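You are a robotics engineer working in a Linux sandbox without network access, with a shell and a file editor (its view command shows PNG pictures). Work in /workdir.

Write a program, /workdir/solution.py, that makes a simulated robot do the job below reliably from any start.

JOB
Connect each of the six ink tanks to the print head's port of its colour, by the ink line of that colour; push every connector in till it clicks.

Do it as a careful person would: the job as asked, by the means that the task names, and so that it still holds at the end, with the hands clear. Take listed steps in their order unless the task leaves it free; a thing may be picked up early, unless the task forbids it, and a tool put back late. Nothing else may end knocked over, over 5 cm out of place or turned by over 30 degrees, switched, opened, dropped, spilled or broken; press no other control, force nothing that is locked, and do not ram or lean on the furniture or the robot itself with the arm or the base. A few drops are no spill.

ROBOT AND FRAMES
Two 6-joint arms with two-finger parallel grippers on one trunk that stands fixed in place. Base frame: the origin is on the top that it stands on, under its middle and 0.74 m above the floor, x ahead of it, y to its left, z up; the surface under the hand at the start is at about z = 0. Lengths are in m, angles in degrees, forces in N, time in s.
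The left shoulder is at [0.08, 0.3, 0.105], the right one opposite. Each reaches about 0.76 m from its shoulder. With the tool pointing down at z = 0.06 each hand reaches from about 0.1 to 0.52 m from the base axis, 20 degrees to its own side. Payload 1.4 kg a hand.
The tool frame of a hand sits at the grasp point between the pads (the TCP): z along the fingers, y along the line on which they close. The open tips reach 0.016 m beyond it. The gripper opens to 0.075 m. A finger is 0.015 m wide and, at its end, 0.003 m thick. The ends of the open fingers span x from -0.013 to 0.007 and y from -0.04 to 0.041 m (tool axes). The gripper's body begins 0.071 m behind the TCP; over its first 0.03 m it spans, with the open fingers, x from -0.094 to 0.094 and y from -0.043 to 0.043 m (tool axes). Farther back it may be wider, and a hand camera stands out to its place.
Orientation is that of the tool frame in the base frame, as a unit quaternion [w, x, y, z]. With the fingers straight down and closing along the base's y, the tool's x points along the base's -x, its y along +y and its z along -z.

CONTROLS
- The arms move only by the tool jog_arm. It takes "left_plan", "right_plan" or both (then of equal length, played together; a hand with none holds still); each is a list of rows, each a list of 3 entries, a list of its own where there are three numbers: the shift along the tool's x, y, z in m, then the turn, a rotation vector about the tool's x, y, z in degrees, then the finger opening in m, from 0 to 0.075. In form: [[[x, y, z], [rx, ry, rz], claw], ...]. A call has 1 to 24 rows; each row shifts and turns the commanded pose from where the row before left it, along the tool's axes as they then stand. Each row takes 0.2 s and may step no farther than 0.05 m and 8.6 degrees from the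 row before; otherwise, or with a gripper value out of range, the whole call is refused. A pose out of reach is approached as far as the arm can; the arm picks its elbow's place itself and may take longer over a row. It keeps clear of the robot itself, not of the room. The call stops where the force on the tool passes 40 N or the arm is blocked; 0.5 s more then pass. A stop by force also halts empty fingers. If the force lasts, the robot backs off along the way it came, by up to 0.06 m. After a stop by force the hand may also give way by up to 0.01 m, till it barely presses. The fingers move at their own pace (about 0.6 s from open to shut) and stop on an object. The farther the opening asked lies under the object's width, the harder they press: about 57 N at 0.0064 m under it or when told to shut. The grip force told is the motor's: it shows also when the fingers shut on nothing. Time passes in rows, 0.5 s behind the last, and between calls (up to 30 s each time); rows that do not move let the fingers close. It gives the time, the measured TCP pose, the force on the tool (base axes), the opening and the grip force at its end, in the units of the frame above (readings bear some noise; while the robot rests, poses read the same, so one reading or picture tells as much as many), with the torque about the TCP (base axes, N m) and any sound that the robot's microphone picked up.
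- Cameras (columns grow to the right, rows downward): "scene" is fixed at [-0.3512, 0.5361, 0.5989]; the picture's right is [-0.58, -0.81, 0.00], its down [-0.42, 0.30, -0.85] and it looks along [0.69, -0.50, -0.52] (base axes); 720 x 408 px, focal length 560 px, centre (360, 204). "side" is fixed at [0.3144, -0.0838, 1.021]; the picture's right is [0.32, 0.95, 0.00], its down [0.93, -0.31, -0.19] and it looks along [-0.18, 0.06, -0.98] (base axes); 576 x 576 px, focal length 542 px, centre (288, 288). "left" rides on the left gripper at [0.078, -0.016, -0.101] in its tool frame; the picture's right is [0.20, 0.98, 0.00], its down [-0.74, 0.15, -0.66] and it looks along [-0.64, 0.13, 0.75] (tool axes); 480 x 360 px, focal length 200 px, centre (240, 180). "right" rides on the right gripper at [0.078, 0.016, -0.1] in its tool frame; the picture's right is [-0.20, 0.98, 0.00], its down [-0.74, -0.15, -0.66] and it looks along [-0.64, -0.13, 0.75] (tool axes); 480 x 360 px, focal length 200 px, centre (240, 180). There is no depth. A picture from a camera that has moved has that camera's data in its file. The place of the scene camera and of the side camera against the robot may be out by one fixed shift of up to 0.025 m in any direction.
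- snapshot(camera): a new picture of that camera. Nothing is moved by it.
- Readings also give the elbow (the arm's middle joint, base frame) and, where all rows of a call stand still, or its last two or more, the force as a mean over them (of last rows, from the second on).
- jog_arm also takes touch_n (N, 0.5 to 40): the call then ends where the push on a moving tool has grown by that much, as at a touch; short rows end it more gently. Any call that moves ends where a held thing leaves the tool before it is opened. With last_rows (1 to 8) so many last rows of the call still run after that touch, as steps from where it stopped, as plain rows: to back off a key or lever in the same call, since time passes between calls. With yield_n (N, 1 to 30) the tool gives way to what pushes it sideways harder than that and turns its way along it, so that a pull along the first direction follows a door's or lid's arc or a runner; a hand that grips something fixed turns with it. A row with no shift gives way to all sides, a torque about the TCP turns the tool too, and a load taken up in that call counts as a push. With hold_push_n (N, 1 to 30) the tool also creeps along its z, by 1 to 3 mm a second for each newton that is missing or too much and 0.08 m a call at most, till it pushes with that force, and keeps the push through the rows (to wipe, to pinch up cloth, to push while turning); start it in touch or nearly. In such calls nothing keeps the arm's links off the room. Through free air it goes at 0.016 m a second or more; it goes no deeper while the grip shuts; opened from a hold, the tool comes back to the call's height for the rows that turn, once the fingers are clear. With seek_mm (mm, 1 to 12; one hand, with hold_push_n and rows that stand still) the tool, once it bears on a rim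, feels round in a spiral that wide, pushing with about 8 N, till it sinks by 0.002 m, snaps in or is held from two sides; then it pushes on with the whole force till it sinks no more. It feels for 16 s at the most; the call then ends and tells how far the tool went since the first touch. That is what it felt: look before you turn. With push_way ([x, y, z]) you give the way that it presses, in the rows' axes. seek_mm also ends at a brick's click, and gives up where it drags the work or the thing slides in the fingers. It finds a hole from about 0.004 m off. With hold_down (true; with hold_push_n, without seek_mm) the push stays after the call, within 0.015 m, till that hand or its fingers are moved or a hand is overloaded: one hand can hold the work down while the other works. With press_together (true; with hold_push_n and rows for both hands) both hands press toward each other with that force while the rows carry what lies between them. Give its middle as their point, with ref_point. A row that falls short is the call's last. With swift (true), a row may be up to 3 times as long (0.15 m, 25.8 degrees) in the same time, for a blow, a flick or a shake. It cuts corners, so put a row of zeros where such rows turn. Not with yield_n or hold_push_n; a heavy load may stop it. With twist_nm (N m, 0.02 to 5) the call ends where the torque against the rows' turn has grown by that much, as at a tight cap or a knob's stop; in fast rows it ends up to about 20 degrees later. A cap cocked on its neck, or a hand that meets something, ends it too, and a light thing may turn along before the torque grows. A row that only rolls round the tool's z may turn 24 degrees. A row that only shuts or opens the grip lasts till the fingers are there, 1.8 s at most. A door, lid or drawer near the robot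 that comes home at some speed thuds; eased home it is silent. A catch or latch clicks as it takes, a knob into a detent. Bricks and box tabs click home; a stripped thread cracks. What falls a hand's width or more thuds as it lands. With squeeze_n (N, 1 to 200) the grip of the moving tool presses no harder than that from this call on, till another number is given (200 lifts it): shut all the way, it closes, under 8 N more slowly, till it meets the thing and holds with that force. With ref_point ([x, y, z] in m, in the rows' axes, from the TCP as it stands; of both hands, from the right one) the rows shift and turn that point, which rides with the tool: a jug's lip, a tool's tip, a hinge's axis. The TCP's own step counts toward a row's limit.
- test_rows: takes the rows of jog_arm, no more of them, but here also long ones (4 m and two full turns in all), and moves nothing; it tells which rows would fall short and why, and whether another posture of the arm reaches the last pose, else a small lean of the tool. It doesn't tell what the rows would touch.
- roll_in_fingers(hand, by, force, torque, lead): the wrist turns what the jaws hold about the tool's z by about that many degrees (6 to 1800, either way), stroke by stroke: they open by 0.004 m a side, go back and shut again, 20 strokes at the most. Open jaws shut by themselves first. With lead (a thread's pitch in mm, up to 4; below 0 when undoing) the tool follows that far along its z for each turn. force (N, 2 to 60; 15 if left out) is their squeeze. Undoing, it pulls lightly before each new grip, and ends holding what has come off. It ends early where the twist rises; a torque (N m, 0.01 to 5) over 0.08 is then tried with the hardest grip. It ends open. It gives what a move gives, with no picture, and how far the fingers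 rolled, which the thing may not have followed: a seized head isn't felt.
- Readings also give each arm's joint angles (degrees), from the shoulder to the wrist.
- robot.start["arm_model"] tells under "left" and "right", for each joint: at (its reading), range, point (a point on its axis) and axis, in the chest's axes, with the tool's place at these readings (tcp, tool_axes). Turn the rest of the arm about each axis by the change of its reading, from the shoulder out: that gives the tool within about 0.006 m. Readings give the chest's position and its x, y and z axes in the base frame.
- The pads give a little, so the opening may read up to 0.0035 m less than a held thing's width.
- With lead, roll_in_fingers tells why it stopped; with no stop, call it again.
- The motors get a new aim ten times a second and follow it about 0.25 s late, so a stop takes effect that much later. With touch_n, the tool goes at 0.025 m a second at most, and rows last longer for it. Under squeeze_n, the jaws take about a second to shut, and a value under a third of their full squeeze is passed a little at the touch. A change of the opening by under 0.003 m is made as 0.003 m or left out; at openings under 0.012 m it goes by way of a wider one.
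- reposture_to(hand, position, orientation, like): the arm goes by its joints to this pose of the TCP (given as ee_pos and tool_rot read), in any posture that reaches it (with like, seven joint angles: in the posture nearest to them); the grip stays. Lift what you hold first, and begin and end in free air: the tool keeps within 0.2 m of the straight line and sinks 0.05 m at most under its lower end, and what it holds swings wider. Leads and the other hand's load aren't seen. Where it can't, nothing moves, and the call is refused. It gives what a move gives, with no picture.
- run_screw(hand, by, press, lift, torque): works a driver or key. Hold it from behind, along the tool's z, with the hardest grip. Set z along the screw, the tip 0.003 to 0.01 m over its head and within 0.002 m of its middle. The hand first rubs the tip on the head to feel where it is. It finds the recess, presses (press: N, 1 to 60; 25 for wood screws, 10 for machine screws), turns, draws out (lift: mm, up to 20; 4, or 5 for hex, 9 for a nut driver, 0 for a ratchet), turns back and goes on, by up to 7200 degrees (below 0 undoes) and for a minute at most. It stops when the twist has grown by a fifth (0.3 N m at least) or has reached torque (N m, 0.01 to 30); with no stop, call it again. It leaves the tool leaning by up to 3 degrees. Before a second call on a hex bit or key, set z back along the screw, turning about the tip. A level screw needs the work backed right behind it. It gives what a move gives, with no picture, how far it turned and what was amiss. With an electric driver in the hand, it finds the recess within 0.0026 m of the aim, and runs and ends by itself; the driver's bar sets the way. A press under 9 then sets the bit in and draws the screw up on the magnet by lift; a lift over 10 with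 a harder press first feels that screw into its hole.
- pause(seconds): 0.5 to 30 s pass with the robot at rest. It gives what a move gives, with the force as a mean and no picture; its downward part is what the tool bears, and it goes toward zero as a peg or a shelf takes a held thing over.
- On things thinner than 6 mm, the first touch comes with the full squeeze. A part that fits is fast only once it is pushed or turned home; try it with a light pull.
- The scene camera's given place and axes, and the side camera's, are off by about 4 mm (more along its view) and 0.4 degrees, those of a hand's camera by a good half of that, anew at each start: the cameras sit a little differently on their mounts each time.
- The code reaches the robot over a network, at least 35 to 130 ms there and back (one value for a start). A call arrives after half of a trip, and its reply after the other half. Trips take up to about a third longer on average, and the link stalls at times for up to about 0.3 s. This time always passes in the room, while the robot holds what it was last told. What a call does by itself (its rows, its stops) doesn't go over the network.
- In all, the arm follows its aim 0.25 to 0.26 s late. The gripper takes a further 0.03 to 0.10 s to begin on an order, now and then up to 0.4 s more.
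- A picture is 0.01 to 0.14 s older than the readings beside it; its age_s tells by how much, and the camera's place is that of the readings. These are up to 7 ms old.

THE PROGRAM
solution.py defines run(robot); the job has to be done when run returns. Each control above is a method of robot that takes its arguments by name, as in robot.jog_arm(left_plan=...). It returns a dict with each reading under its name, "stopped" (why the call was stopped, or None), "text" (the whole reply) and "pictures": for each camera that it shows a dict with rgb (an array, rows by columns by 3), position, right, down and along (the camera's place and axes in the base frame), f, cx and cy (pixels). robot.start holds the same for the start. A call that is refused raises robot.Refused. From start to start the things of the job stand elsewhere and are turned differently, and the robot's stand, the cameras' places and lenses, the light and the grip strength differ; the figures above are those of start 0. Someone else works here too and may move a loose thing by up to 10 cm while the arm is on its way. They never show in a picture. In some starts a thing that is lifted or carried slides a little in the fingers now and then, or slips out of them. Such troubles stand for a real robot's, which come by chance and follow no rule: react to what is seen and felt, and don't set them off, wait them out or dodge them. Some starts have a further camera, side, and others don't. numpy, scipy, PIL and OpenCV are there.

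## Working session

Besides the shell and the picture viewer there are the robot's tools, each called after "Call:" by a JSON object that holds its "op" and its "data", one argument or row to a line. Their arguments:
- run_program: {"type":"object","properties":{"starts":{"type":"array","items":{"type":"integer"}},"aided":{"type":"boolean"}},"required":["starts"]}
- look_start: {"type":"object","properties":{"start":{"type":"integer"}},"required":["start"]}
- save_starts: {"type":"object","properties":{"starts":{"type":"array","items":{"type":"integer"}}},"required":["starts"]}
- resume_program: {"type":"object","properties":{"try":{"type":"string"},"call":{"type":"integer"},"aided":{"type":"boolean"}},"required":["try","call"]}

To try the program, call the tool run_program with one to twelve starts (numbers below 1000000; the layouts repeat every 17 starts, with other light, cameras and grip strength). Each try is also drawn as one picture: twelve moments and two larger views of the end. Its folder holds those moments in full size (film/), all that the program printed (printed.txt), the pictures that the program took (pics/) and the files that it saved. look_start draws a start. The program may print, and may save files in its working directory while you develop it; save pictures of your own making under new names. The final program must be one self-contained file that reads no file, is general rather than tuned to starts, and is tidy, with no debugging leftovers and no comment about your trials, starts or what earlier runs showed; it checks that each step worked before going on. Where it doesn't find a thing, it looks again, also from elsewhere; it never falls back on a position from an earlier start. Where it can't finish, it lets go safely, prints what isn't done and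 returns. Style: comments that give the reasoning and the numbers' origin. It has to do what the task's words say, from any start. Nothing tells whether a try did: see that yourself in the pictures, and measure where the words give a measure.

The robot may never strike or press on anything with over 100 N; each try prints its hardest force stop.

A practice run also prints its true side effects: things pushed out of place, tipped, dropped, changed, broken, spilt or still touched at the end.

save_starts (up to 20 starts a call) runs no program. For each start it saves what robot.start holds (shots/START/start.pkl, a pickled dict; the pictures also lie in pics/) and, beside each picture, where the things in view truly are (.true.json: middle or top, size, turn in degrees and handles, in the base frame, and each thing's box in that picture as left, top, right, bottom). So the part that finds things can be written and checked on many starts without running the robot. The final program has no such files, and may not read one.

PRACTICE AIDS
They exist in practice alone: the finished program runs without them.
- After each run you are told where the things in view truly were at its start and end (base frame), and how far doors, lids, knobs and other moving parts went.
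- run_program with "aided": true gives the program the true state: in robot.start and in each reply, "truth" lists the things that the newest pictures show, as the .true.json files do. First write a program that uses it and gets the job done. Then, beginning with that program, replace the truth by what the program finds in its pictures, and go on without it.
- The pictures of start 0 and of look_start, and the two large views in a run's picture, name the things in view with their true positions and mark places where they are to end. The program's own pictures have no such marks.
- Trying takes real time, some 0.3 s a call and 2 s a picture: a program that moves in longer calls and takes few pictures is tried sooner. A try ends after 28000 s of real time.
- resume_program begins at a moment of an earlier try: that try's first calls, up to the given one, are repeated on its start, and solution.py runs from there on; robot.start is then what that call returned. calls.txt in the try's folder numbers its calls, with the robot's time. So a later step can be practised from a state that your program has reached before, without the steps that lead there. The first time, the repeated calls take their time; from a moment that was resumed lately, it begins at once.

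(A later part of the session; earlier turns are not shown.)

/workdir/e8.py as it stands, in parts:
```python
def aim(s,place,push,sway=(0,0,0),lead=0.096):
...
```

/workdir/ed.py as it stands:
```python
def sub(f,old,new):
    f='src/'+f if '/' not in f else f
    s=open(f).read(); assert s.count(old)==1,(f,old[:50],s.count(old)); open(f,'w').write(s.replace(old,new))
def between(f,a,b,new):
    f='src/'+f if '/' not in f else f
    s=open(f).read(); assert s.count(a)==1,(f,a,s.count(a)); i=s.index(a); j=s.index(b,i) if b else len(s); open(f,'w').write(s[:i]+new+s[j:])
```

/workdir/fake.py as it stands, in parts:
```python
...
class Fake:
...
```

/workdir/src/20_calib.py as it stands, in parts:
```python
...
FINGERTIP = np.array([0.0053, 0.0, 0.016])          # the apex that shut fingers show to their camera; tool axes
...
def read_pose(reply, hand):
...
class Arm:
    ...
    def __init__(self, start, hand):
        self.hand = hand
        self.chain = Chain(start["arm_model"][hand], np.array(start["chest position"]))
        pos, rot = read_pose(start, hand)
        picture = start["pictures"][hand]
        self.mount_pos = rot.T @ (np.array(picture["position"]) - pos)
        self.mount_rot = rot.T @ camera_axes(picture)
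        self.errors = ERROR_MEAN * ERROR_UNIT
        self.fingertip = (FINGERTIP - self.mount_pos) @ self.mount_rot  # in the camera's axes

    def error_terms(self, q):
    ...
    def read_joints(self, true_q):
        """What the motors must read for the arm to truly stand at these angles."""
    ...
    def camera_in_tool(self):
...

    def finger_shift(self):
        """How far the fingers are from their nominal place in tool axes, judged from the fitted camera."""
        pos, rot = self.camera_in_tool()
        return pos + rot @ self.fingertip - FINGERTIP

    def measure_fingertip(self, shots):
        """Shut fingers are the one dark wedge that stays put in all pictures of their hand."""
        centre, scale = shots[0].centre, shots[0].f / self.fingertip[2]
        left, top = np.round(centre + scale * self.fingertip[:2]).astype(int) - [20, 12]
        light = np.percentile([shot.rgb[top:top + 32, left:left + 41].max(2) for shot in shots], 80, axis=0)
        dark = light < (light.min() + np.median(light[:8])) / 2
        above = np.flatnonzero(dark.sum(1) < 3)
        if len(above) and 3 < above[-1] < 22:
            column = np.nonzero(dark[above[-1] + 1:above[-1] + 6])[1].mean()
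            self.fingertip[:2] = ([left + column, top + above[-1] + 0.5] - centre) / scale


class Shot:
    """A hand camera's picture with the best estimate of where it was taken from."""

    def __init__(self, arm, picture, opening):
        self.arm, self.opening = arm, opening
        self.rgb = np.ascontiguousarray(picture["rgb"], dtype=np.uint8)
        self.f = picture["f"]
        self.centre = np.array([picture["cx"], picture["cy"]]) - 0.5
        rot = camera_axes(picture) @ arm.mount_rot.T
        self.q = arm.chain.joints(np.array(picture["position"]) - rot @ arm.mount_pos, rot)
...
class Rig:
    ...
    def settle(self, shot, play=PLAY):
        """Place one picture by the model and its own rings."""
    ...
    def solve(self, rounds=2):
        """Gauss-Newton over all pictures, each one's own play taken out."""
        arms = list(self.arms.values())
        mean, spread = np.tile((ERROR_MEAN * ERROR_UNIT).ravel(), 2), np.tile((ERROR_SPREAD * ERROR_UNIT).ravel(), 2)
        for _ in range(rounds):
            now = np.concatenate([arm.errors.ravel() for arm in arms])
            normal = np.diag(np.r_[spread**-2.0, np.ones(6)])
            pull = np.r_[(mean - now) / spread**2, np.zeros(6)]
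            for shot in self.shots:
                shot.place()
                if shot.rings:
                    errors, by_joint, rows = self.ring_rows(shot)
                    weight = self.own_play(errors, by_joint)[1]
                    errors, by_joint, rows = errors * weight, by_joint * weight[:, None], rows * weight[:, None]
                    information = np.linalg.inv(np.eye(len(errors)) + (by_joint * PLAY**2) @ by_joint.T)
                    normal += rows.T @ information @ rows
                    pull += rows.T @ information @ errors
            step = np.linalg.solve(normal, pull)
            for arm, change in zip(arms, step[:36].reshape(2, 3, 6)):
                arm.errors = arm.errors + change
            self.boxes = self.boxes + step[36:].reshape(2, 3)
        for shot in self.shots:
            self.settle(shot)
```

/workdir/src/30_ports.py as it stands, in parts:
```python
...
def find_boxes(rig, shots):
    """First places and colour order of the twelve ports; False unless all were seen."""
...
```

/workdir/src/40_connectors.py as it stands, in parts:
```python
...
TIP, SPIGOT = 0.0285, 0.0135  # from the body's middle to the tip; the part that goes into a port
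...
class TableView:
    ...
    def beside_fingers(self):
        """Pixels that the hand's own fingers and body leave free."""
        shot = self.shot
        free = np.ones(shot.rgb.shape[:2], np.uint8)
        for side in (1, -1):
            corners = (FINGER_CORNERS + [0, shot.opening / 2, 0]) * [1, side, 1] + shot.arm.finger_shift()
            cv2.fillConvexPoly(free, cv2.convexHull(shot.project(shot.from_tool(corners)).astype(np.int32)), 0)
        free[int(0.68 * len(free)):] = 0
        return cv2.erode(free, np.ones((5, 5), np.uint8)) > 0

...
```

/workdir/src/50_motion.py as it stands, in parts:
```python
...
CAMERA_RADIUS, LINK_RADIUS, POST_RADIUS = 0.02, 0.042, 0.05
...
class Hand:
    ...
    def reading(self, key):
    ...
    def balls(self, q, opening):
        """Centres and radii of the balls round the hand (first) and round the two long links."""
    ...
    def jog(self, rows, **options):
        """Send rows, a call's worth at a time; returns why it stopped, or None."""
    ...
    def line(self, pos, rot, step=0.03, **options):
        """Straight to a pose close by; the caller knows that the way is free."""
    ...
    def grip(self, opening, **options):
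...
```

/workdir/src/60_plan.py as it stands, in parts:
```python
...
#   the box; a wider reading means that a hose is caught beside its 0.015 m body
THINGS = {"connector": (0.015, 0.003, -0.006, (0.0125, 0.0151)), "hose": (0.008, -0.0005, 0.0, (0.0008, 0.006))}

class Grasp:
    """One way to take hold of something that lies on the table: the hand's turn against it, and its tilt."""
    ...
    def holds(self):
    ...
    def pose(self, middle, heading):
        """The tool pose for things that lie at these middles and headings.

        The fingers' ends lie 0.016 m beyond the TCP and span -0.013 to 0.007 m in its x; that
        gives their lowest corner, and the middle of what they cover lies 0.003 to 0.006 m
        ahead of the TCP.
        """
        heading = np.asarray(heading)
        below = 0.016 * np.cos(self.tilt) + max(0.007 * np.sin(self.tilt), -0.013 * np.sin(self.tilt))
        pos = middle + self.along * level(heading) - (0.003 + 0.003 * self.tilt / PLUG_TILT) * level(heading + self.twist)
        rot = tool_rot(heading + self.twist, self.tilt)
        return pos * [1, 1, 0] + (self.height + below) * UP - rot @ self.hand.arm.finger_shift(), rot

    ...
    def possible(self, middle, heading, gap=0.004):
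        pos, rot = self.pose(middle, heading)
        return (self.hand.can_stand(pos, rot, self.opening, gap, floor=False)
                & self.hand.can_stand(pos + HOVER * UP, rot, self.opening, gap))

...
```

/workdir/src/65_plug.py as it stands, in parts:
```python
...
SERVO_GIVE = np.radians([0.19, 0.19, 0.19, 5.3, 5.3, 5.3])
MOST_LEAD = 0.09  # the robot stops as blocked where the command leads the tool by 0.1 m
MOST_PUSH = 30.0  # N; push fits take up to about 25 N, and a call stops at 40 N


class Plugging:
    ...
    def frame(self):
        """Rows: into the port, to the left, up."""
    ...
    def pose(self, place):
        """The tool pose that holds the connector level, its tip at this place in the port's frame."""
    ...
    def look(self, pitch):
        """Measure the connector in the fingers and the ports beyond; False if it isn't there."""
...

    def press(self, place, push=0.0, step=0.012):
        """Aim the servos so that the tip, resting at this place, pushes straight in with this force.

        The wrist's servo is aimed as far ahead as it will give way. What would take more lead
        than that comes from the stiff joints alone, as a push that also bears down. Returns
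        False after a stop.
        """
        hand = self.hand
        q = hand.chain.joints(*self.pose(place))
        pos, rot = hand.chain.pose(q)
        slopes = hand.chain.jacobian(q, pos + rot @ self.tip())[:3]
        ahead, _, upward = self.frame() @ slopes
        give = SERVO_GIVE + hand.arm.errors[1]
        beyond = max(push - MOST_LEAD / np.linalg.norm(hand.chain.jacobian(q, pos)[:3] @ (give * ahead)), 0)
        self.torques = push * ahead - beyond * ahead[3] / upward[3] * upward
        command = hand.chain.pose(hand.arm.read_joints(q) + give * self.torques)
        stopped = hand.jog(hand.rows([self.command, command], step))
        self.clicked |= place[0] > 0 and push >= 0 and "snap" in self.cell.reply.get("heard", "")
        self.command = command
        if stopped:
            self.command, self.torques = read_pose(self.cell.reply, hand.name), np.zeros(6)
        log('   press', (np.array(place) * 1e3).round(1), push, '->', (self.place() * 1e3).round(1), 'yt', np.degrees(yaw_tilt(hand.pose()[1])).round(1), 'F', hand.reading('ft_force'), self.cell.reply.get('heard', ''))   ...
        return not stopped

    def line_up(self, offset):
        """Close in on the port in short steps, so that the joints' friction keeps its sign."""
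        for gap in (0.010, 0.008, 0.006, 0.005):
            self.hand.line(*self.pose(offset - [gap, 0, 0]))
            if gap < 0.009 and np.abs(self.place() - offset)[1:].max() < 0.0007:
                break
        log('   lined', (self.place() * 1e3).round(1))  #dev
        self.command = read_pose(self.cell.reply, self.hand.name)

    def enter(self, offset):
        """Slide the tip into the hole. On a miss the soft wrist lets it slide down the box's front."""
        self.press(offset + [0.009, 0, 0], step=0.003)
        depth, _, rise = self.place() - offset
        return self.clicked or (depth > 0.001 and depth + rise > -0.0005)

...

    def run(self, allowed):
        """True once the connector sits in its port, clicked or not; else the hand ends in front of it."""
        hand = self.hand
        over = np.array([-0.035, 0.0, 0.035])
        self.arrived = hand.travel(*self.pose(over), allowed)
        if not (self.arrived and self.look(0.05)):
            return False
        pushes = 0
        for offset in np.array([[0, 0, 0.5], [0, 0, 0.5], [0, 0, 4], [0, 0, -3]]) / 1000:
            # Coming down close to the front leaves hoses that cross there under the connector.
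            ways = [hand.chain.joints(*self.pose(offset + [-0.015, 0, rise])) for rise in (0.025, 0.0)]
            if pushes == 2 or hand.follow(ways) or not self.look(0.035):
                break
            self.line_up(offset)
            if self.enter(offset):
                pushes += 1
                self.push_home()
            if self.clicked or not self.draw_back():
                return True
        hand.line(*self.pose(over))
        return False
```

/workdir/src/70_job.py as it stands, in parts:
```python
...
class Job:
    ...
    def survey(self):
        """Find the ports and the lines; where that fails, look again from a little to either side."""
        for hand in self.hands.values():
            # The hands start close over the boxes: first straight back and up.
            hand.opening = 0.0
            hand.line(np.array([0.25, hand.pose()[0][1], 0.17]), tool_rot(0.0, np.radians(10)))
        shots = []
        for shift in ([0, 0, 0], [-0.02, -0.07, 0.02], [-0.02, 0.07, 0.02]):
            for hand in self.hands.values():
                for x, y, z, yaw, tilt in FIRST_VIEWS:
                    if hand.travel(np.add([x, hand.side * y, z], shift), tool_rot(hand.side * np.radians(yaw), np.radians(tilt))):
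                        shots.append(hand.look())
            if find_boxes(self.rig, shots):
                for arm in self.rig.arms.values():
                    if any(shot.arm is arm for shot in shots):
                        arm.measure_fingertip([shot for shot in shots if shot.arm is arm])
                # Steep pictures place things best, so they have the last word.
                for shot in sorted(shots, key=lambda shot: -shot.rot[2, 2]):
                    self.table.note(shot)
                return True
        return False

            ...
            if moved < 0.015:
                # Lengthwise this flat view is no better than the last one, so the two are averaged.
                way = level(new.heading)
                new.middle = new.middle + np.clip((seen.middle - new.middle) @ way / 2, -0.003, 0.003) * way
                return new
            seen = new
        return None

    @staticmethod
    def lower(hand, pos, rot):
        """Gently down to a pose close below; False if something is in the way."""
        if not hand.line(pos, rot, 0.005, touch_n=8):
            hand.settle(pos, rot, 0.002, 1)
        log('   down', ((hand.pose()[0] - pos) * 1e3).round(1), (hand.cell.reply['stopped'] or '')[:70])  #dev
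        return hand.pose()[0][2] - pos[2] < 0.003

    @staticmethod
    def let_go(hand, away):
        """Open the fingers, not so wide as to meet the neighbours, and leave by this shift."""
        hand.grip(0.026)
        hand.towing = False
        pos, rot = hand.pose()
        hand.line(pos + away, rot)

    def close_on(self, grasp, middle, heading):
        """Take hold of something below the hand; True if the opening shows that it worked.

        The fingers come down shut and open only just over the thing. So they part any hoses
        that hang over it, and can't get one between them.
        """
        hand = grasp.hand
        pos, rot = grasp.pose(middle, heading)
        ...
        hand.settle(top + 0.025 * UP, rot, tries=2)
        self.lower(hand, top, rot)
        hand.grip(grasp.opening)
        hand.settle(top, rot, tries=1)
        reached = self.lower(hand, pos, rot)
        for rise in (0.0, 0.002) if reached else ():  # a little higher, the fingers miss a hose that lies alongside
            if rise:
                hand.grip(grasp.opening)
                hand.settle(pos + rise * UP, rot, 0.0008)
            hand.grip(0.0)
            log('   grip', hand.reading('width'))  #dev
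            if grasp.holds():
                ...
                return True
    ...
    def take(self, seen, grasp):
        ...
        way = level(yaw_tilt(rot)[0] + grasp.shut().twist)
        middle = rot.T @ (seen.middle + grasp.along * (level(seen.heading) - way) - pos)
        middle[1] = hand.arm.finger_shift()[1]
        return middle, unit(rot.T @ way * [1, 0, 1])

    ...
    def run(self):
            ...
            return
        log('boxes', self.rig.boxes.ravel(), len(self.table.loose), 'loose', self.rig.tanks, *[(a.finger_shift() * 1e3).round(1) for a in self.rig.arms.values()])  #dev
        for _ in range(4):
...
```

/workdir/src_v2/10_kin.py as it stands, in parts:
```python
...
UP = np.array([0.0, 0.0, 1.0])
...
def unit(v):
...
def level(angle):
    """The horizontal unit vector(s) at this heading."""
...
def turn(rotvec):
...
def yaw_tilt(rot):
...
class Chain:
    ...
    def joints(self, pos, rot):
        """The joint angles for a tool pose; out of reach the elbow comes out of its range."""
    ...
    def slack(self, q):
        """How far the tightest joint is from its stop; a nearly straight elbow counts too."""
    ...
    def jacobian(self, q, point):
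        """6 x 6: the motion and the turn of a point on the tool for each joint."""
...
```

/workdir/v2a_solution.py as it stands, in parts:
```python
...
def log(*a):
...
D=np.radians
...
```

```bash
cd /workdir && python3 lg.py runs/012_start* | grep -v "OK$" | cut -c1-260
```

```text
== runs/012_start1
boxes [0.434 0.171 0.013 0.439 -0.158 0.014] 12 loose 0 [1.4 -0.6 -2.] [-1.1 0.8 -0.6]
green 1 plug rank 0.0 cost 2.4 [0.370 -0.093] -76 ('r', ([24., 43.])) tg 0.0 t 119 # 20 |sT 3.8 d1. d1.2 g13.8 ~3 ~1 ~1 L ~2 L ~3 L ~3 L <spare ((0.726206571633574), ([0.34 , -0.320, 0.007]), (0.0))> ~3 d-0.
cyan 1 plug rank -0.3 cost 1.0 [0.245 -0.132] -90 ('l', ([0., 43.])) tg 0.0 t 610 # 54 |sT 3.8 d-0. d14.2S
cyan 1 plug rank 0.8 cost 4.0 [0.243 -0.132] -92 ('l', ([0., 43.])) tg 0.0 t 685 # 60 |sT 4.2 d0.2 d14.4S
yellow 0 move rank 2.1 cost 4.1 [0.168 0.184] 88 ('l', ([180., 0.])) (([0.2 , 0.364]), 90) tg 0.0 t 721 # 63 |sT 8.0 d2.3S d1.3 g14.3 ~3 ~3 d0.7
yellow 1 move rank 1.0 cost 4.4 [0.172 -0.160] -90 ('r', ([180., 0.])) (([0.26 , -0.220]), -45) tg 0.0 t 845 # 70 |sT 1.1 d0.2 d-0. g14.0 ~1 ~2 d-0.2
seat 0c 0.0/.90 0m 0.0/.90 0y 1.0/.92 0b 1.0/.90 0o 1.0/.91 0g 1.0/.86 1m -1.0/.89 1c 0.0/.91 1b 1.0/.86 1y -2.0/.89 1g -2.0/.78 1o 1.0/.85
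== runs/012_start10
boxes [0.430 0.068 0.011 0.434 -0.261 0.011] 12 loose 0 [1.3 -0.5 -0.3] [2.8 0.5 -5.]
green 1 plug rank 1.5 cost 0.8 [0.205 -0.323] -88 ('r', ([8., 43.])) tg 1.0 t 410 # 37 |sT 3.2 d2.2S d1.8S g14.2 ~3 ~4 ~3 L <STOP stopped in row 1 (right hand): the force on the tool passed its limit at 42 N (the re> <STOP stopped in row 1 (right hand): the fo
green 1 plug rank 0.4 cost 0.0 [0.335 -0.331] -1 ('r', ([0., 43.])) tg 1.0 t 525 # 43 |sT 2.7 d0.5 d-0.2 g13.8 ~3 ~3 ~3 L <STOP stopped in row 1 (right hand): the force on the tool passed its limit at 42 N (the re> <STOP stopped in row 1 (right hand): the forc
yellow 0 plug rank 1.0 cost 1.0 [0.146 0.102] 104 ('r', ([0., 43.])) tg 0.0 t 759 # 57 |sT 24.9 |sT 1.2 d3.5 d3.8S
cyan 0 move rank 0.7 cost 4.8 [0.253 0.039] 98 ('l', ([180., 0.])) (([0.34 , 0.159]), 45) tg 1.0 t 830 # 64 |sT 2.1 d0.1 d1.6 g14.0 ~3 ~3 d0.2
cyan 1 plug rank -2.7 cost 0.0 [0.343 -0.239] -25 ('r', ([0., 43.])) tg 0.0 t 986 # 78 |sT 12.3 d0.5 d-0.3 g0.0
cyan 1 plug rank -0.2 cost 3.0 [0.313 -0.234] -35 ('r', ([0., 43.])) tg 1.0 t 1004 # 81 |sF 6.2 d0.4 d7.3S
cyan 1 move rank 0.6 cost 5.7 [0.317 -0.228] -30 ('r', ([0., 20.])) (([0.34 , -0.228]), -30) tg 1.0 t 1021 # 84 |sT 4.9 d5.S d5.S
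cyan 1 plug rank 1.7 cost 7.0 [0.312 -0.224] -39 ('r', ([0., 43.])) tg 1.0 t 1041 # 88 |sF 3.6 d1.4 d3.7S
yellow 0 plug rank 3.0 cost 4.0 [0.151 0.079] 105 ('r', ([0., 43.])) tg 0.0 t 1062 # 91 |sT 0.5 d3.3 d4.S
cyan 1 move rank 2.7 cost 9.7 [0.316 -0.232] -35 ('r', ([0., 20.])) (([0.34 , -0.232]), -30) tg 1.0 t 1091 # 94 |sT 3.7 d4.8S d5.9S
yellow 0 move rank 4.0 cost 6.2 [0.152 0.075] 101 ('l', ([180., 0.])) (([0.16 , 0.075]), 90) tg 0.0 t 1116 # 97 |sT 3.2 d3.S d2.S g13.9 ~2 ~1 d0.6
yellow 0 move rank 4.0 cost 6.0 [0.162 0.076] 90 ('l', ([180., 0.])) (([0.16 , 0.076]), 90) tg 0.0 t 1156 # 99 |sT 4.8 d2. d1.3 g14.0 ~6 ~2 d0.8
yellow 0 move rank 4.0 cost 6.0 [0.162 0.077] 91 ('l', ([180., 0.])) (([0.16 , 0.077]), 90) tg 0.0 t 1194 # 101 |sT 4.5 d2.8S d2.S g13.9 ~3 ~1 d0.5
yellow 0 move rank 4.0 cost 6.0 [0.161 0.082] 91 ('l', ([180., 0.])) (([0.16 , 0.082]), 90) tg 0.0 t 1230 # 103 |sT 4.3 d2.7S d1.7S g14.0 ~2 ~1 d0.6
yellow 0 move rank 4.0 cost 6.0 [0.161 0.084] 91 ('l', ([180., 0.])) (([0.16 , 0.084]), 90) tg 0.0 t 1265 # 105 |sT 4.7 d2.9S d1.8S g13.9 ~2 ~2 d0.7
yellow 0 move rank 4.0 cost 6.1 [0.162 0.086] 92 ('l', ([180., 0.])) (([0.16 , 0.086]), 90) tg 0.0 t 1301 # 107 |sT 4.5 d2.7S d2.1S g14.0 ~2 ~2 d0.7
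yellow 0 move rank 4.0 cost 6.1 [0.164 0.086] 93 ('l', ([180., 0.])) (([0.16 , 0.086]), 90) tg 0.0 t 1334 # 109 |sT 5.0 d2.9S d1.7S g14.0 ~2 ~1 d0.9
yellow 0 move rank 4.0 cost 6.1 [0.165 0.09] 95 ('l', ([180., 0.])) (([0.16, 0.09]), 90) tg 0.0 t 1366 # 111 |sT 5.5 d2.9S d1.8S g13.9 ~3 ~1 d0.9S
yellow 0 move rank 4.0 cost 6.1 [0.164 0.091] 96 ('l', ([180., 0.])) (([0.16 , 0.091]), 90) tg 0.0 t 1399 # 113 |sT 4.3 d2. d1.9S g14.2 ~2 ~1 d0.6
yellow 0 move rank 4.0 cost 6.1 [0.165 0.090] 96 ('l', ([180., 0.])) (([0.16 , 0.090]), 90) tg 0.0 t 1431 # 115 |sT 4.1 d2.8S d2.S g14.0 ~2 ~1 d0.8
yellow 0 move rank 4.0 cost 6.1 [0.166 0.092] 96 ('l', ([180., 0.])) (([0.16 , 0.092]), 90) tg 0.0 t 1463 # 117 |sT 4.2 d2.6S d1.6 g14.0 ~4 ~1 d0.5
yellow 0 move rank 4.0 cost 6.1 [0.165 0.091] 96 ('l', ([180., 0.])) (([0.16 , 0.091]), 90) tg 0.0 t 1495 # 119 |sT 4.1 d2.8S d1.6 g14.0 ~5 ~1 d0.6
yellow 0 move rank 4.0 cost 6.2 [0.166 0.093] 97 ('l', ([180., 0.])) (([0.16 , 0.093]), 90) tg 0.0 t 1527 # 121 |sT 4.3 d2. d2.2S g14.0 ~2 ~1 d0.5
cyan 1 plug rank 3.7 cost 11.0 [0.314 -0.229] -38 ('r', ([0., 43.])) tg 1.0 t 1554 # 122 |sF 5.8 d1.4 d1.2 g14.9 ~6 ~2 ~2 <spare ((1.128365980882666), ([0.2 , -0.170, 0.007]), (0.0))> ~5 d0.6
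cyan 1 plug rank 0.0 cost 0.8 [0.196 -0.176] -46 ('r', ([8., 43.])) tg 0.0 t 1615 # 126 |sF 6.9 <not possible>
cyan 1 plug rank 1.0 cost 3.8 [0.196 -0.176] -46 ('r', ([8., 43.])) tg 0.0 t 1623 # 127 |sF 7.0 <not possible>
cyan 1 move rank 2.0 cost 5.2 [0.196 -0.176] -46 ('r', ([0., 0.])) (([0.22 , -0.206]), -45) tg 0.0 t 1624 # 128 |sT 9.4 d6.9S d5.7S
cyan 1 move rank 3.0 cost 8.5 [0.191 -0.177] -60 ('r', ([0., 0.])) (([0.22 , -0.207]), -45) tg 0.0 t 1644 # 131 |sT 8.7 d-0.7 d5.7S
cyan 1 plug rank 4.0 cost 8.8 [0.212 -0.172] -51 ('r', ([8., 43.])) tg 0.0 t 1664 # 134 |sF 8.9 <not possible>
cyan 1 plug rank 5.0 cost 11.8 [0.212 -0.172] -51 ('r', ([8., 43.])) tg 0.0 t 1672 # 135 |sF 12.4 d1.8 d2.2S g14.2 ~3 ~5 ~3 <spare ((1.0000753047282922), ([0.22 , -0.200, 0.007]), (0.0))> ~4 d33.2
cyan 1 move rank 6.0 cost 13.1 [0.217 -0.195] -31 ('r', ([0., 0.])) (([0.22 , -0.195]), -30) tg 0.0 t 1721 # 139 |sT 6.6 d4.1S d5.1S
cyan 1 plug rank 7.8 cost 15.0 [0.224 -0.177] -10 ('r', ([0., 43.])) tg 1.0 t 1738 # 142 |sT 7.8 d2. d1.7S g14.4 ~7 ~8 ~3 L <STOP stopped in row 1 (right hand): the force on the tool passed its limit at 42 N (the re> <STOP stopped in row 1 (right hand): the fo
seat 0c -2.0/.87 0m 0.0/.87 0b 1.0/.88 0o 0.0/.91 0g 0.0/.81 1m 5.0/.88 1m 5.0/.86 1m 5.0/.86 1b 1.0/.89!21
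again magenta 1 0.005 True 0.013
seat 1y 0.0/.91 1g -1.0/.84 1o -1.0/.88 0c -2.0/.87 0m 0.0/.87 0b 1.0/.89 0o 0.0/.91 0g -1.0/.84 1m 1.0/.87 1b 1.0/.87 1y 0.0/.91 1g 0.0/.84 1o 0.0/.88
== runs/012_start12
boxes [0.437 -0.029 0.018 0.442 -0.358 0.011] 12 loose 0 [1.3 1. -2.2] [-2.5 -1.8 2.1]
yellow 1 move rank 0.0 cost 3.6 [0.141 -0.382] -111 ('r', ([0., 0.])) (([0.18 , -0.382]), -90) tg 0.0 t 600 # 60 |sT 4.4 d0.8 d12.2
yellow 1 move rank 1.0 cost 6.6 [0.141 -0.381] -111 ('r', ([0., 0.])) (([0.18 , -0.381]), -90) tg 0.0 t 619 # 63 |sT 4.5 d2.2 d15.6
yellow 1 move rank 2.0 cost 9.6 [0.141 -0.382] -111 ('r', ([0., 0.])) (([0.18 , -0.382]), -90) tg 0.0 t 640 # 66 |sT 4.5 d7.1 d20.7
yellow 1 move rank 3.0 cost 12.6 [0.142 -0.382] -111 ('r', ([0., 0.])) (([0.18 , -0.382]), -90) tg 0.0 t 660 # 69 |sT 5.1 d0.4 d13.8
yellow 1 move rank 4.0 cost 15.6 [0.141 -0.381] -111 ('r', ([0., 0.])) (([0.18 , -0.381]), -90) tg 0.0 t 680 # 72 |sT 4.4 d0.5 d14.1
yellow 1 pull rank 5.0 cost 17.0 [0.142 -0.381] -111 tg 0.0 t 699 # 75
pull yellow [0.142 -0.381 0.007] ('right', ([0., -15.]), ([0.165, -0.32 , 0.002]), 68, ([0.098, 0.049, 0.])) d0.6 d0.6 g2.7 ~4
seat 0c 0.0/.89 0m 0.0/.89 0y 1.0/.91 0b 1.0/.87 0o -1.0/.90 0g -2.0/.84 1m 0.0/.90 1c 0.0/.90 1b 2.0/.88 1y -2.0/.92 1g 0.0/.87 1o -1.0/.89
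== runs/012_start14
boxes [0.432 0.060 -0.015 0.426 -0.269 -0.015] 12 loose 0 [0.7 1.8 -2.8] [-1.7 -0.6 1.1]
cyan 1 move rank -0.4 cost 3.9 [0.234 -0.230] -90 ('r', ([0., 0.])) (([0.26 , -0.230]), -45) tg 0.0 t 437 # 41 |sT 2.5 d-0.2 d0.9 g14.4 ~2 ~2 d-1.3
seat 0c -1.0/.84 0m 0.0/.86 0y -1.0/.90 0b 1.0/.88 0o 1.0/.89 0g 0.0/.82 1m -1.0/.89 1c -1.0/.89 1b 1.0/.85 1y 0.0/.92 1g 1.0/.85 1o 0.0/.85
== runs/012_start3
boxes [0.425 0.177 0.030 0.435 -0.152 0.027] 12 loose 0 [-0.8 2.2 1.] [-0.5 -1. -3.5]
orange 1 move rank 1.0 cost 4.1 [0.281 -0.255] -111 ('r', ([180., 0.])) (([0.26 , -0.285]), -60) tg 1.0 t 406 # 42 |sT 3.6 d0.7 d1.7 g13.9 ~2 ~2 d-0.1
orange 1 plug rank 0.0 cost 0.0 [0.260 -0.293] -69 ('r', ([0., 43.])) tg 0.0 t 446 # 44 |sT 7.9 d1. d13.2S
cyan 0 move rank 0.5 cost 4.2 [0.259 0.161] 97 ('l', ([180., 0.])) (([0.26 , 0.341]), 90) tg 1.0 t 515 # 50 |sT 12.9 d0.6 d0.7 g13.9 ~3 ~3 d-0.6
yellow 0 move rank 0.5 cost 3.8 [0.164 0.232] 88 ('l', ([180., 0.])) (([0.2 , 0.352]), 90) tg 0.0 t 701 # 61 |sT 12.9 d-0.7 d-0.5 g13.9 ~2 ~3 d-0.5
yellow 1 move rank 0.0 cost 4.4 [0.163 -0.146] -89 ('r', ([180., 0.])) (([0.26 , -0.206]), -45) tg 0.0 t 815 # 68 |sT 5.1 d3.9S d3.4S
yellow 1 move rank 1.0 cost 7.5 [0.164 -0.146] -90 ('r', ([180., 0.])) (([0.26 , -0.206]), -45) tg 0.0 t 831 # 71 |sT 4.1 d4.1S d3.4S
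yellow 1 move rank 2.0 cost 10.4 [0.165 -0.146] -89 ('r', ([180., 0.])) (([0.26 , -0.206]), -45) tg 0.0 t 846 # 74 |sT 5.1 d4.1S d3.3S
yellow 1 move rank 3.0 cost 13.4 [0.163 -0.146] -89 ('r', ([180., 0.])) (([0.26 , -0.206]), -45) tg 0.0 t 861 # 77 |sT 3.6 d3.9S d3.6S
yellow 1 pull rank 4.0 cost 16.0 [0.164 -0.146] -88 tg 0.0 t 875 # 80
pull yellow [0.164 -0.146 0.007] ('left', ([180., 0.]), ([0.163, -0.085, 0.002]), 94, ([0.107, 0.023, 0.])) d0.7 d0.8 g1.8 ~4
yellow 1 plug rank 0.1 cost 1.6 [0.260 -0.125] -61 ('r', ([16., 43.])) tg 1.0 t 922 # 83 |sT 4.4 d1.2 d0.8 g14.3 ~4 ~3 ~1 L ~3 L ~3 L ~3 L <spare ((0.829917809472094), ([0.28 , -0.207, 0.007]), (0.0))> ~3 d-1.1S
seat 0c 1.0/.88 0m 0.0/.90 0y 1.0/.90 0b 1.0/.90 0o 0.0/.91 0g 0.0/.86 1m 0.0/.87 1c 0.0/.90 1b 2.0/.84 1y 1.0/.90 1g 1.0/.83 1o 1.0/.88
== runs/012_start6
boxes [0.443 0.123 0.017 0.449 -0.206 0.020] 12 loose 0 [3.1 -1.2 -2.4] [-0.2 0.9 -1.9]
orange 1 move rank 0.1 cost 4.4 [0.284 -0.147] -105 ('r', ([180., 0.])) (([0.34 , -0.237]), -60) tg 1.0 t 224 # 27 |sT 1.3 d0.2 d1.1 g13.9 ~3 ~1 d0.2
cyan 0 move rank 0.5 cost 3.8 [0.243 0.216] 96 ('l', ([0., 0.])) (([0.26 , 0.336]), 90) tg 0.0 t 454 # 41 |sT 6.1 d3.4S d2.5S g14.0 ~3 ~3 d1.4
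cyan 1 plug rank 0.2 cost 1.0 [0.268 -0.172] -85 ('l', ([0., 43.])) tg 1.0 t 567 # 48 |sT 5.4 d1.3 d15.8S
yellow 1 move rank 0.0 cost 3.7 [0.251 -0.269] -91 ('r', ([180., 0.])) (([0.32 , -0.269]), -75) tg 0.0 t 650 # 55 |sT 2.5 d-0.2 d1.3 g14.0 ~2 ~3 d-0.4
seat 0c 0.0/.87 0m 0.0/.87 0y -1.0/.91 0b 1.0/.89 0o -1.0/.91 0g 1.0/.82 1m 0.0/.85 1c 0.0/.87 1b 1.0/.87 1y -1.0/.90 1g 0.0/.79 1o -1.0/.87
```

```bash
cd /workdir && cp -r src src_v3 && cat > /tmp/p1.py <<'EOF'
from ed import *
# ---- 4: fingertip as a constraint
sub('20_calib.py',"        self.fingertip = (FINGERTIP - self.mount_pos) @ self.mount_rot  # in the camera's axes\n","        self.fingertip = None  # where the camera sees the apex of the shut fingers, in its own axes\n")
between('20_calib.py',"    def finger_shift(self):","class Shot:",'''    def measure_fingertip(self, shots):
        """Shut fingers are the one dark wedge that stays put in all pictures of their hand."""
        expected = (FINGERTIP - self.mount_pos) @ self.mount_rot
        centre, scale = shots[0].centre, shots[0].f / expected[2]
        left, top = np.round(centre + scale * expected[:2]).astype(int) - [20, 12]
        light = np.percentile([shot.rgb[top:top + 32, left:left + 41].max(2) for shot in shots], 80, axis=0)
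        dark = light < (light.min() + np.median(light[:8])) / 2
        above = np.flatnonzero(dark.sum(1) < 3)
        if len(above) and 3 < above[-1] < 22:
            column = np.nonzero(dark[above[-1] + 1:above[-1] + 6])[1].mean()
            self.fingertip = np.r_[([left + column, top + above[-1] + 0.5] - centre) / scale, expected[2]]

    def fingertip_rows(self):
        """How far the ray to the fingers' apex misses it, in pixels of 0.0005 m, and the slopes by the camera's seat."""
        pos, rot = self.camera_in_tool()
        ray = rot @ self.fingertip
        across = (np.eye(3) - np.outer(unit(ray), unit(ray))) / 0.0005
        return across @ (FINGERTIP - pos - ray), across @ np.hstack([np.eye(3), np.cross(np.eye(3), ray).T])


''')
sub('20_calib.py',"""            pull = np.r_[(mean - now) / spread**2, np.zeros(6)]
""","""            pull = np.r_[(mean - now) / spread**2, np.zeros(6)]
            for arm, seat in zip(arms, (slice(12, 18), slice(30, 36))):
                if arm.fingertip is not None:
                    errors, rows = arm.fingertip_rows()
                    normal[seat, seat] += rows.T @ rows
                    pull[seat] += rows.T @ errors
""")
sub('40_connectors.py'," * [1, side, 1] + shot.arm.finger_shift()"," * [1, side, 1]")
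sub('60_plan.py'," * UP - rot @ self.hand.arm.finger_shift(), rot"," * UP, rot")
sub('60_plan.py','(0.015, 0.003, -0.006, (','(0.015, 0.003, -0.008, (')
sub('70_job.py',"""        middle = rot.T @ (seen.middle + grasp.along * (level(seen.heading) - way) - pos)
        middle[1] = hand.arm.finger_shift()[1]
        return middle, unit(rot.T @ way * [1, 0, 1])""","""        middle = rot.T @ (seen.middle + grasp.along * (level(seen.heading) - way) - pos)
        return middle * [1, 0, 1], unit(rot.T @ way * [1, 0, 1])""")
sub('70_job.py',"""                        shots.append(hand.look())
            if find_boxes(self.rig, shots):
                for arm in self.rig.arms.values():
                    if any(shot.arm is arm for shot in shots):
                        arm.measure_fingertip([shot for shot in shots if shot.arm is arm])
""","""                        shots.append(hand.look())
                own = [shot for shot in shots if shot.arm is hand.arm]
                if len(own) > 3:
                    hand.arm.measure_fingertip(own)
            if find_boxes(self.rig, shots):
""")
sub('70_job.py',"*[(a.finger_shift() * 1e3).round(1) for a in","*[(a.errors[2, :3] * 1e3).round(1) if a.fingertip is not None else None for a in")
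# ---- 3
between('70_job.py',"    @staticmethod\n    def lower(","    @staticmethod\n    def let_go",'''    @staticmethod
    def lower(hand, pos, rot):
        """Gently down to a pose close below, or till the hand touches; returns the height that is left."""
        if not hand.line(pos, rot, 0.005, touch_n=8):
            hand.settle(pos, rot, 0.002, 1)
        log('   down', ((hand.pose()[0] - pos) * 1e3).round(1), (hand.cell.reply['stopped'] or '')[:70])  #dev
        return hand.pose()[0][2] - pos[2]

''')
sub('70_job.py',"""        self.lower(hand, top, rot)
        hand.grip(grasp.opening)
        hand.settle(top, rot, tries=1)
        reached = self.lower(hand, pos, rot)
        for rise in (0.0, 0.002) if reached else ():  # a little higher, the fingers miss a hose that lies alongside
            if rise:
                hand.grip(grasp.opening)
                hand.settle(pos + rise * UP, rot, 0.0008)
            hand.grip(0.0)
""","""        top[2] += self.lower(hand, top, rot) + 0.005  # fingers that open in touch with it would roll it away
        hand.settle(top, rot, tries=2)
        hand.grip(grasp.opening)
        # The joints' friction may pass for a touch, so a stop a few millimetres short doesn't count.
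        reached = self.lower(hand, pos, rot) < 0.007
        for rise in (0.0, 0.002) if reached else ():  # a little higher, the fingers miss a hose that lies alongside
            if rise:
                hand.grip(grasp.opening)
            hand.settle(pos + rise * UP, rot, 0.0008 if rise else 0.0025, 2 if rise else 1)
            hand.grip(0.0)
""")
# ---- 1, 2
sub('65_plug.py',"""MOST_LEAD = 0.09  # the robot stops as blocked where the command leads the tool by 0.1 m
MOST_PUSH = 30.0  # N; push fits take up to about 25 N, and a call stops at 40 N
""","""MOST_LEAD = 0.096  # the robot stops as blocked where the command leads the tool by 0.1 m
PUSHES = (11, 14, 17, 19, 22, 25, 28)  # N; push fits take up to about 25 N, and a call stops at 40 N
TWISTS = np.radians([0, 6, 6, 0, -6, -6, 0])  # a twist to and fro frees a connector that friction holds cocked
""")
between('65_plug.py',"    def press(self","    def line_up(",'''    def aim(self, place, push, twist):
        """The command and the joint torques with which the tip, resting at this place, pushes straight in.

        The wrist's servo is aimed as far ahead as it will give way. What would take more lead
        than that comes from the stiff joints alone, as a push that also bears down.
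        """
        chain, arm = self.hand.chain, self.hand.arm
        pos, rot = self.pose(place)
        tip, rot = pos + rot @ self.tip(), turn(twist * self.frame()[0]) @ rot
        pos = tip - rot @ self.tip()
        q = chain.joints(pos, rot)
        ahead, _, upward = self.frame() @ chain.jacobian(q, tip)[:3]
        give = SERVO_GIVE + arm.errors[1]
        beyond = max(push - MOST_LEAD / np.linalg.norm(chain.jacobian(q, pos)[:3] @ (give * ahead)), 0)
        torques = push * ahead - beyond * ahead[3] / upward[3] * upward
        return chain.pose(arm.read_joints(q) + give * torques), torques

    def press(self, place, push=0.0, twisting=False, step=0.012):
        """Push at this place with this force, or pull; False after a stop."""
        hand = self.hand
        commands, torques = zip(*[self.aim(place, push, twist) for twist in (TWISTS if twisting else [0.0])])
        stopped = hand.jog(hand.rows([self.command, *commands], step))
        self.clicked |= place[0] > 0 and push >= 0 and "snap" in self.cell.reply.get("heard", "")
        self.command, self.torques = commands[-1], torques[-1]
        if stopped:
            self.command, self.torques = read_pose(self.cell.reply, hand.name), np.zeros(6)
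        log('   press', (np.array(place) * 1e3).round(1), '%.1f' % push, '->', (self.place() * 1e3).round(1), 'yt', np.degrees(yaw_tilt(hand.pose()[1])).round(1), 'F', hand.reading('ft_force'), self.cell.reply.get('heard', ''))  #dev
        return not stopped

''')
between('65_plug.py',"    def enter(self","    def run(self",'''    def bear(self, pushes):
        """Push with these forces in turn till it clicks, then ease off so that the hand won't spring."""
        place = self.place() + [0, 0, 0.0008]  # the tip rests on the bottom of its hole, which has this much play
        for push in pushes:
            if self.clicked or not (self.grasp.holds() and self.press(place + [0.0015, 0, 0], push, push > 5)):
                break
            now = self.place()
            if now[0] > SPIGOT + 0.014 or np.abs(now - place)[1:].max() > 0.012:  # nothing holds the tip
                log('   runaway', now)  #dev
                break
            place[0] = min(now[0], SPIGOT + 0.006)
        self.press(place)

    def enter(self, offset):
        """Slide the tip into the hole; False on a miss, where the box's front keeps it from getting deeper."""
        self.press(offset + [0.009, 0, 0], step=0.003)
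        if self.place()[0] < 0.0045:
            self.bear((4, 6, 8))
        log('   entered', (self.place() * 1e3).round(1))  #dev
        return self.clicked or self.place()[0] > 0.004

    def push_home(self):
        """Push harder and harder. Easing off lets a cocked connector right itself, so a second push may do it."""
        # Pictures tell well where the collar is, but less well the pitch; the hole now tells the tip's height.
        up, collar = np.cross(self.axis, [0, 1, 0]), self.middle - 0.018 * self.axis
        self.axis = unit(self.axis - up * 0.7 * np.clip(self.place()[2] + 0.0012, -0.004, 0.004) / (TIP + 0.018))
        self.middle = collar + 0.018 * self.axis
        for pushes in ((4, 8) + PUSHES, PUSHES):
            if not self.clicked:
                self.bear(pushes)

    def draw_back(self):
        """Take the tip out again, with a light pull and a twist where it sticks; False if it stays in."""
        for pull in (0.0, 3.0, 6.0):
            place = self.place()
            self.press(place - [0.006, 0, 0], -pull, pull > 0)
            if self.place()[0] < place[0] - 0.003:
                break
        else:
            self.press(place)
            return False
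        self.press(np.array([-0.016, 0.0, 0.0]), step=0.004)
        return True

''')
EOF
python3 /tmp/p1.py && ./mk.sh e6.py && cat t13.py | head -60; cat t16.py
```

```text
built
import solution as M, numpy as np, pickle, time, sys, cv2
from fake import Fake
M.log=print
def load(st):
    L,T,S=pickle.load(open(f'runs/007_start{st}/data.pkl','rb')); return L
for st in eval(sys.argv[1]):
    job=M.Job(Fake(st)); L=load(st)
    sv=[M.Shot(job.rig.arms[h],pic,r[h+'_width']) for t,h,pic,r in L if t=='survey']
    M.find_boxes(job.rig,sv)
    for s in sorted(sv,key=lambda s:-s.rot[2,2]): job.table.note(s)
    print(st,len(job.table.loose),job.rig.tanks); t=time.time(); o=[]
    for c in M.COLOURS:
        for seen,box in zip(job.table.ends(c),(0,1)):
            if job.table.known(c):
                e=M.End(job.cell,job.table,seen,box); m=job.best_move(e); o.append('%s%d %s %.1f'%(c[:3],box,m[1],m[0]))
    print(' | '.join(o)); print('%.1fs'%(time.time()-t)); t=time.time(); job.choose(M.COLOURS); print('%.1fs'%(time.time()-t))
    if len(sys.argv)>2:
        for h in job.hands.values(): h.go(*h.rest)
        job.sight=lambda seen,grasp: seen if grasp.hand.travel(*(lambda p,r:(p+M.HOVER*M.UP,r))(*grasp.pose(seen.middle,seen.heading))) else None
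        M.Grasp.holds=lambda s: True
        job.step(); job.pull_by_hose('cyan',None); job.table.plugged.add((0,'cyan')); job.check(); job.push_again(0,'cyan',0.004)
exec(open('devload.py').read())
def frame(rig,shots):
    A=[];B=[]
    tb=Table(rig)
    for s in shots[-12:]:
        for t in s.truth or []:
            m=np.array(t['centre']); c=t['name'].split()[0]
            if m[2]>0.038 and m[0]>0.42:
                p=min((tb.seat(b,c) for b in (0,1)),key=lambda p:abs(p[1]-m[1])); A.append(m[:2]);B.append(p[:2])
    A=np.array(A);B=np.array(B); a=A-A.mean(0); b=B-B.mean(0)
    th=np.arctan2((a[:,0]*b[:,1]-a[:,1]*b[:,0]).sum(),(a*b).sum()); R=about(2,th)[:2,:2]
    return lambda m: np.r_[R@(np.array(m)[:2]-A.mean(0))+B.mean(0),m[2]]
if __name__=='__main__':
  for r in sys.argv[1:]:
    rig,shots=reload_run('runs/'+r); T=frame(rig,shots); out=[]
    for i,s in enumerate(shots):
        if s.tag=='hover':
            c,m,h=s.used; ts=[T(t['centre']) for t in s.truth if t['name'].startswith(c)]
            if not ts: continue
            t=min(ts,key=lambda t:np.linalg.norm(t-m))
            if np.linalg.norm(t-m)>0.05: continue
            F=np.array([level(h),level(h+np.pi/2)]); y,tl=np.degrees(yaw_tilt(s.tool_rot))
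            out.append('%s%d t%d: %5.1f %4.1f |%5.1f %4.1f'%(s.hand[0],i,tl,*(F@(m-t)*1e3),*(F@(s.prior[0]-t)*1e3)))
    print(r); print('\n'.join('   '.join(out[k:k+4]) for k in range(0,len(out),4)))
```

```bash
cd /workdir && cat devload.py; cat > t26.py <<'EOF'
exec(open('devload.py').read())
from fake import Fake
job=Job(Fake(12))
def own(hand,q,opening):
    centres,radii=hand.balls(q,opening)
    h,own=centres[:-10],centres[-5:]
    own=np.vstack([own,hand.chain.base+0.035*UP])
    apart=np.linalg.norm(h[:,None]-own[None],axis=-1)-POST_RADIUS-radii[:-10,None]
    i,j=np.unravel_index(apart.argmin(),apart.shape)
    return round(apart.min()*1e3,1),i,j,h[i].round(3),own[j].round(3)
R=job.hands['right']; print(R.chain.base,R.chain.shoulder)
g=Grasp(R,0,0); pos,rot=g.pose(np.array([0.141,-0.382,0.0075]),D(-111))
for dz in (0,0.012,0.02,0.03):
    q=R.chain.joints(pos+dz*UP,rot); print(dz,own(R,q,g.opening),np.degrees(q).round(),np.degrees(R.chain.slack(q)).round(1))
import glob,re
for f in sorted(glob.glob('runs/01[12]_start*/dev.txt')):
    for l in open(f):
        m=re.match(r" choose (\w+) (\d) (\w+) .*?\[\s*(\S+)\s+(\S+)\s*\] (-?\d+) \('(\w)', array\(\[\s*(\S+)\s*,\s*(\S+)\s*\]",l)
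        if m:
            H=job.hands['left' if m[7]=='l' else 'right']; g=Grasp(H,D(float(m[8])),D(float(m[9])))
            q=H.chain.joints(*g.pose(np.array([float(m[4]),float(m[5]),0.0075]),D(float(m[6]))))
            o=own(H,q,g.opening)
            if o[0]<35: print(f[5:16],m.groups(),o[:3],np.degrees(q).round(),np.degrees(H.chain.slack(q)).round(1))
EOF
python3 t26.py | awk '!s[$1 $2 $3 $4 $8 $9 $10]++' | cut -c1-220
```

```text
import pickle,glob,time,sys
for f in sorted(glob.glob('src/[0-7]*.py')): exec(compile(open(f).read(),f,'exec'))
np.set_printoptions(precision=4,suppress=True,linewidth=200)
DATA=[1,3,4,6,10,11,12,13,14,16]
def load(st):
    L,T,S=pickle.load(open(f'runs/007_start{st}/data.pkl','rb'))
    S['pictures']={h:p for t,h,p,r in L if t=='start'}
    rig=Rig(S); shots=[]
    for tag,h,pic,r in L:
        s=Shot(rig.arms[h],pic,r[h+'_width']); s.tag=tag; shots.append(s)
    return rig,shots,T
def reload_run(d):
    d=pickle.load(open(d+'/shots.pkl','rb')); rig=Rig(d['start']); rig.boxes=d['boxes']; rig.colours=d['colours']; shots=[]
    for h,e in d['errors'].items(): rig.arms[h].errors=e if len(e)==3 else e[[0,1,3]]
    for l in d['shots']:
        s=Shot.__new__(Shot); s.__dict__.update(l); s.arm=rig.arms[l['hand']]; s.rings=[]; s.terms=s.arm.error_terms(s.q); s.true_q=s.arm.true_joints(s.q); shots.append(s)
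    return rig,shots
def draw_conn(im,shot,middle,axis,scale,off=(0,0),parts=(1,2,3),col=(0,0,255)):
    for i in parts:
        px=(outline(shot,middle,axis,i)-off+0.5)*scale-0.5
        cv2.polylines(im,[cv2.convexHull(np.round(px*16).astype(np.int32))],True,col,1,cv2.LINE_AA,4)
[ 0.0601 -0.3     0.    ] [0.02  0.    0.105]Traceback (most recent call last):
  File "/workdir/t26.py", line 12, in <module>
    g=Grasp(R,0,0); pos,rot=g.pose(np.array([0.141,-0.382,0.0075]),D(-111))
                                                                   ^
NameError: name 'D' is not defined
```

```bash
cd /workdir && echo "D=np.radians" >> devload.py && cat >> devload.py <<'EOF'
def log(*a): pass
def keep(*a,**k): pass
def tag(*a,**k): pass
def note_truth(r): pass
EOF
python3 t26.py | awk '!s[$1 $2 $3 $4 $8 $9 $10]++' | cut -c1-220
```

```text
[ 0.0601 -0.3     0.    ] [0.02  0.    0.105]
0 (np.float64(6.0), np.int64(9), np.int64(0), array([ 0.119, -0.367,  0.081]), array([ 0.071, -0.317,  0.105])) [-59. -29. 150.  59.   0.  52.] 24.5
0.012 (np.float64(3.0), np.int64(9), np.int64(0), array([ 0.119, -0.367,  0.093]), array([ 0.071, -0.317,  0.105])) [-59. -30. 148.  62.   0.  52.] 26.1
0.02 (np.float64(2.1), np.int64(9), np.int64(0), array([ 0.119, -0.367,  0.101]), array([ 0.071, -0.317,  0.105])) [-59. -31. 146.  64.   0.  52.] 23.9
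0.03 (np.float64(2.3), np.int64(9), np.int64(0), array([ 0.119, -0.367,  0.111]), array([ 0.071, -0.317,  0.105])) [-59. -31. 144.  67.   0.  52.] 21.3
012_start1/ ('yellow', '0', 'move', '0.1689', '0.1849', '88', 'l', '180.', '0.') (np.float64(18.4), np.int64(13), np.int64(0)) [-57. -12. 140.  52.   0.  35.] 35.1
012_start1/ ('yellow', '0', 'plug', '0.2036', '0.3646', '90', 'l', '0.', '43.') (np.float64(24.8), np.int64(10), np.int64(0)) [ -12.  -19.  149.   61.  -42. -106.] 11.7
012_start1/ ('yellow', '1', 'move', '0.1728', '-0.1602', '-90', 'r', '180.', '0.') (np.float64(30.5), np.int64(13), np.int64(0)) [ 59.  -6. 135.  51.  -0. -31.] 37.2
012_start10 ('green', '1', 'plug', '0.2056', '-0.3238', '-88', 'r', '8.', '43.') (np.float64(21.5), np.int64(10), np.int64(0)) [ 28. -17. 148.  65.  40. 114.] 3.6
012_start10 ('yellow', '1', 'plug', '0.1466', '-0.4519', '-90', 'r', '0.', '43.') (np.float64(10.8), np.int64(10), np.int64(0)) [-33. -49. 162.  40.  35.  48.] 12.8
012_start12 ('yellow', '1', 'move', '0.1419', '-0.3824', '-111', 'r', '0.', '0.') (np.float64(6.9), np.int64(9), np.int64(0)) [-58. -29. 150.  58.   0.  53.] 24.7
012_start14 ('green', '1', 'plug', '0.2054', '-0.4107', '-79', 'r', '0.', '43.') (np.float64(26.9), np.int64(10), np.int64(0)) [ -8. -35. 157.  41.  40.  65.] 17.8
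012_start3/ ('green', '1', 'plug', '0.2116', '-0.3166', '-87', 'r', '8.', '43.') (np.float64(27.9), np.int64(10), np.int64(0)) [ 30. -15. 146.  65.  40. 115.] 3.0
012_start3/ ('yellow', '0', 'move', '0.164', '0.2329', '88', 'l', '180.', '0.') (np.float64(10.6), np.int64(13), np.int64(0)) [-49. -23. 147.  55.   0.  43.] 27.9
012_start3/ ('yellow', '0', 'plug', '0.1981', '0.3537', '89', 'l', '0.', '43.') (np.float64(18.3), np.int64(10), np.int64(0)) [ -17.  -19.  149.   64.  -41. -111.] 6.6
012_start3/ ('yellow', '1', 'move', '0.1639', '-0.1469', '-89', 'r', '180.', '0.') (np.float64(32.0), np.int64(13), np.int64(0)) [ 63.  -4. 134.  51.  -0. -28.] 37.3
012_start6/ ('green', '1', 'plug', '0.2176', '-0.2738', '-83', 'r', '24.', '43.') (np.float64(32.6), np.int64(10), np.int64(0)) [ 44. -16. 147.  61.  42. 108.] 10.1
```

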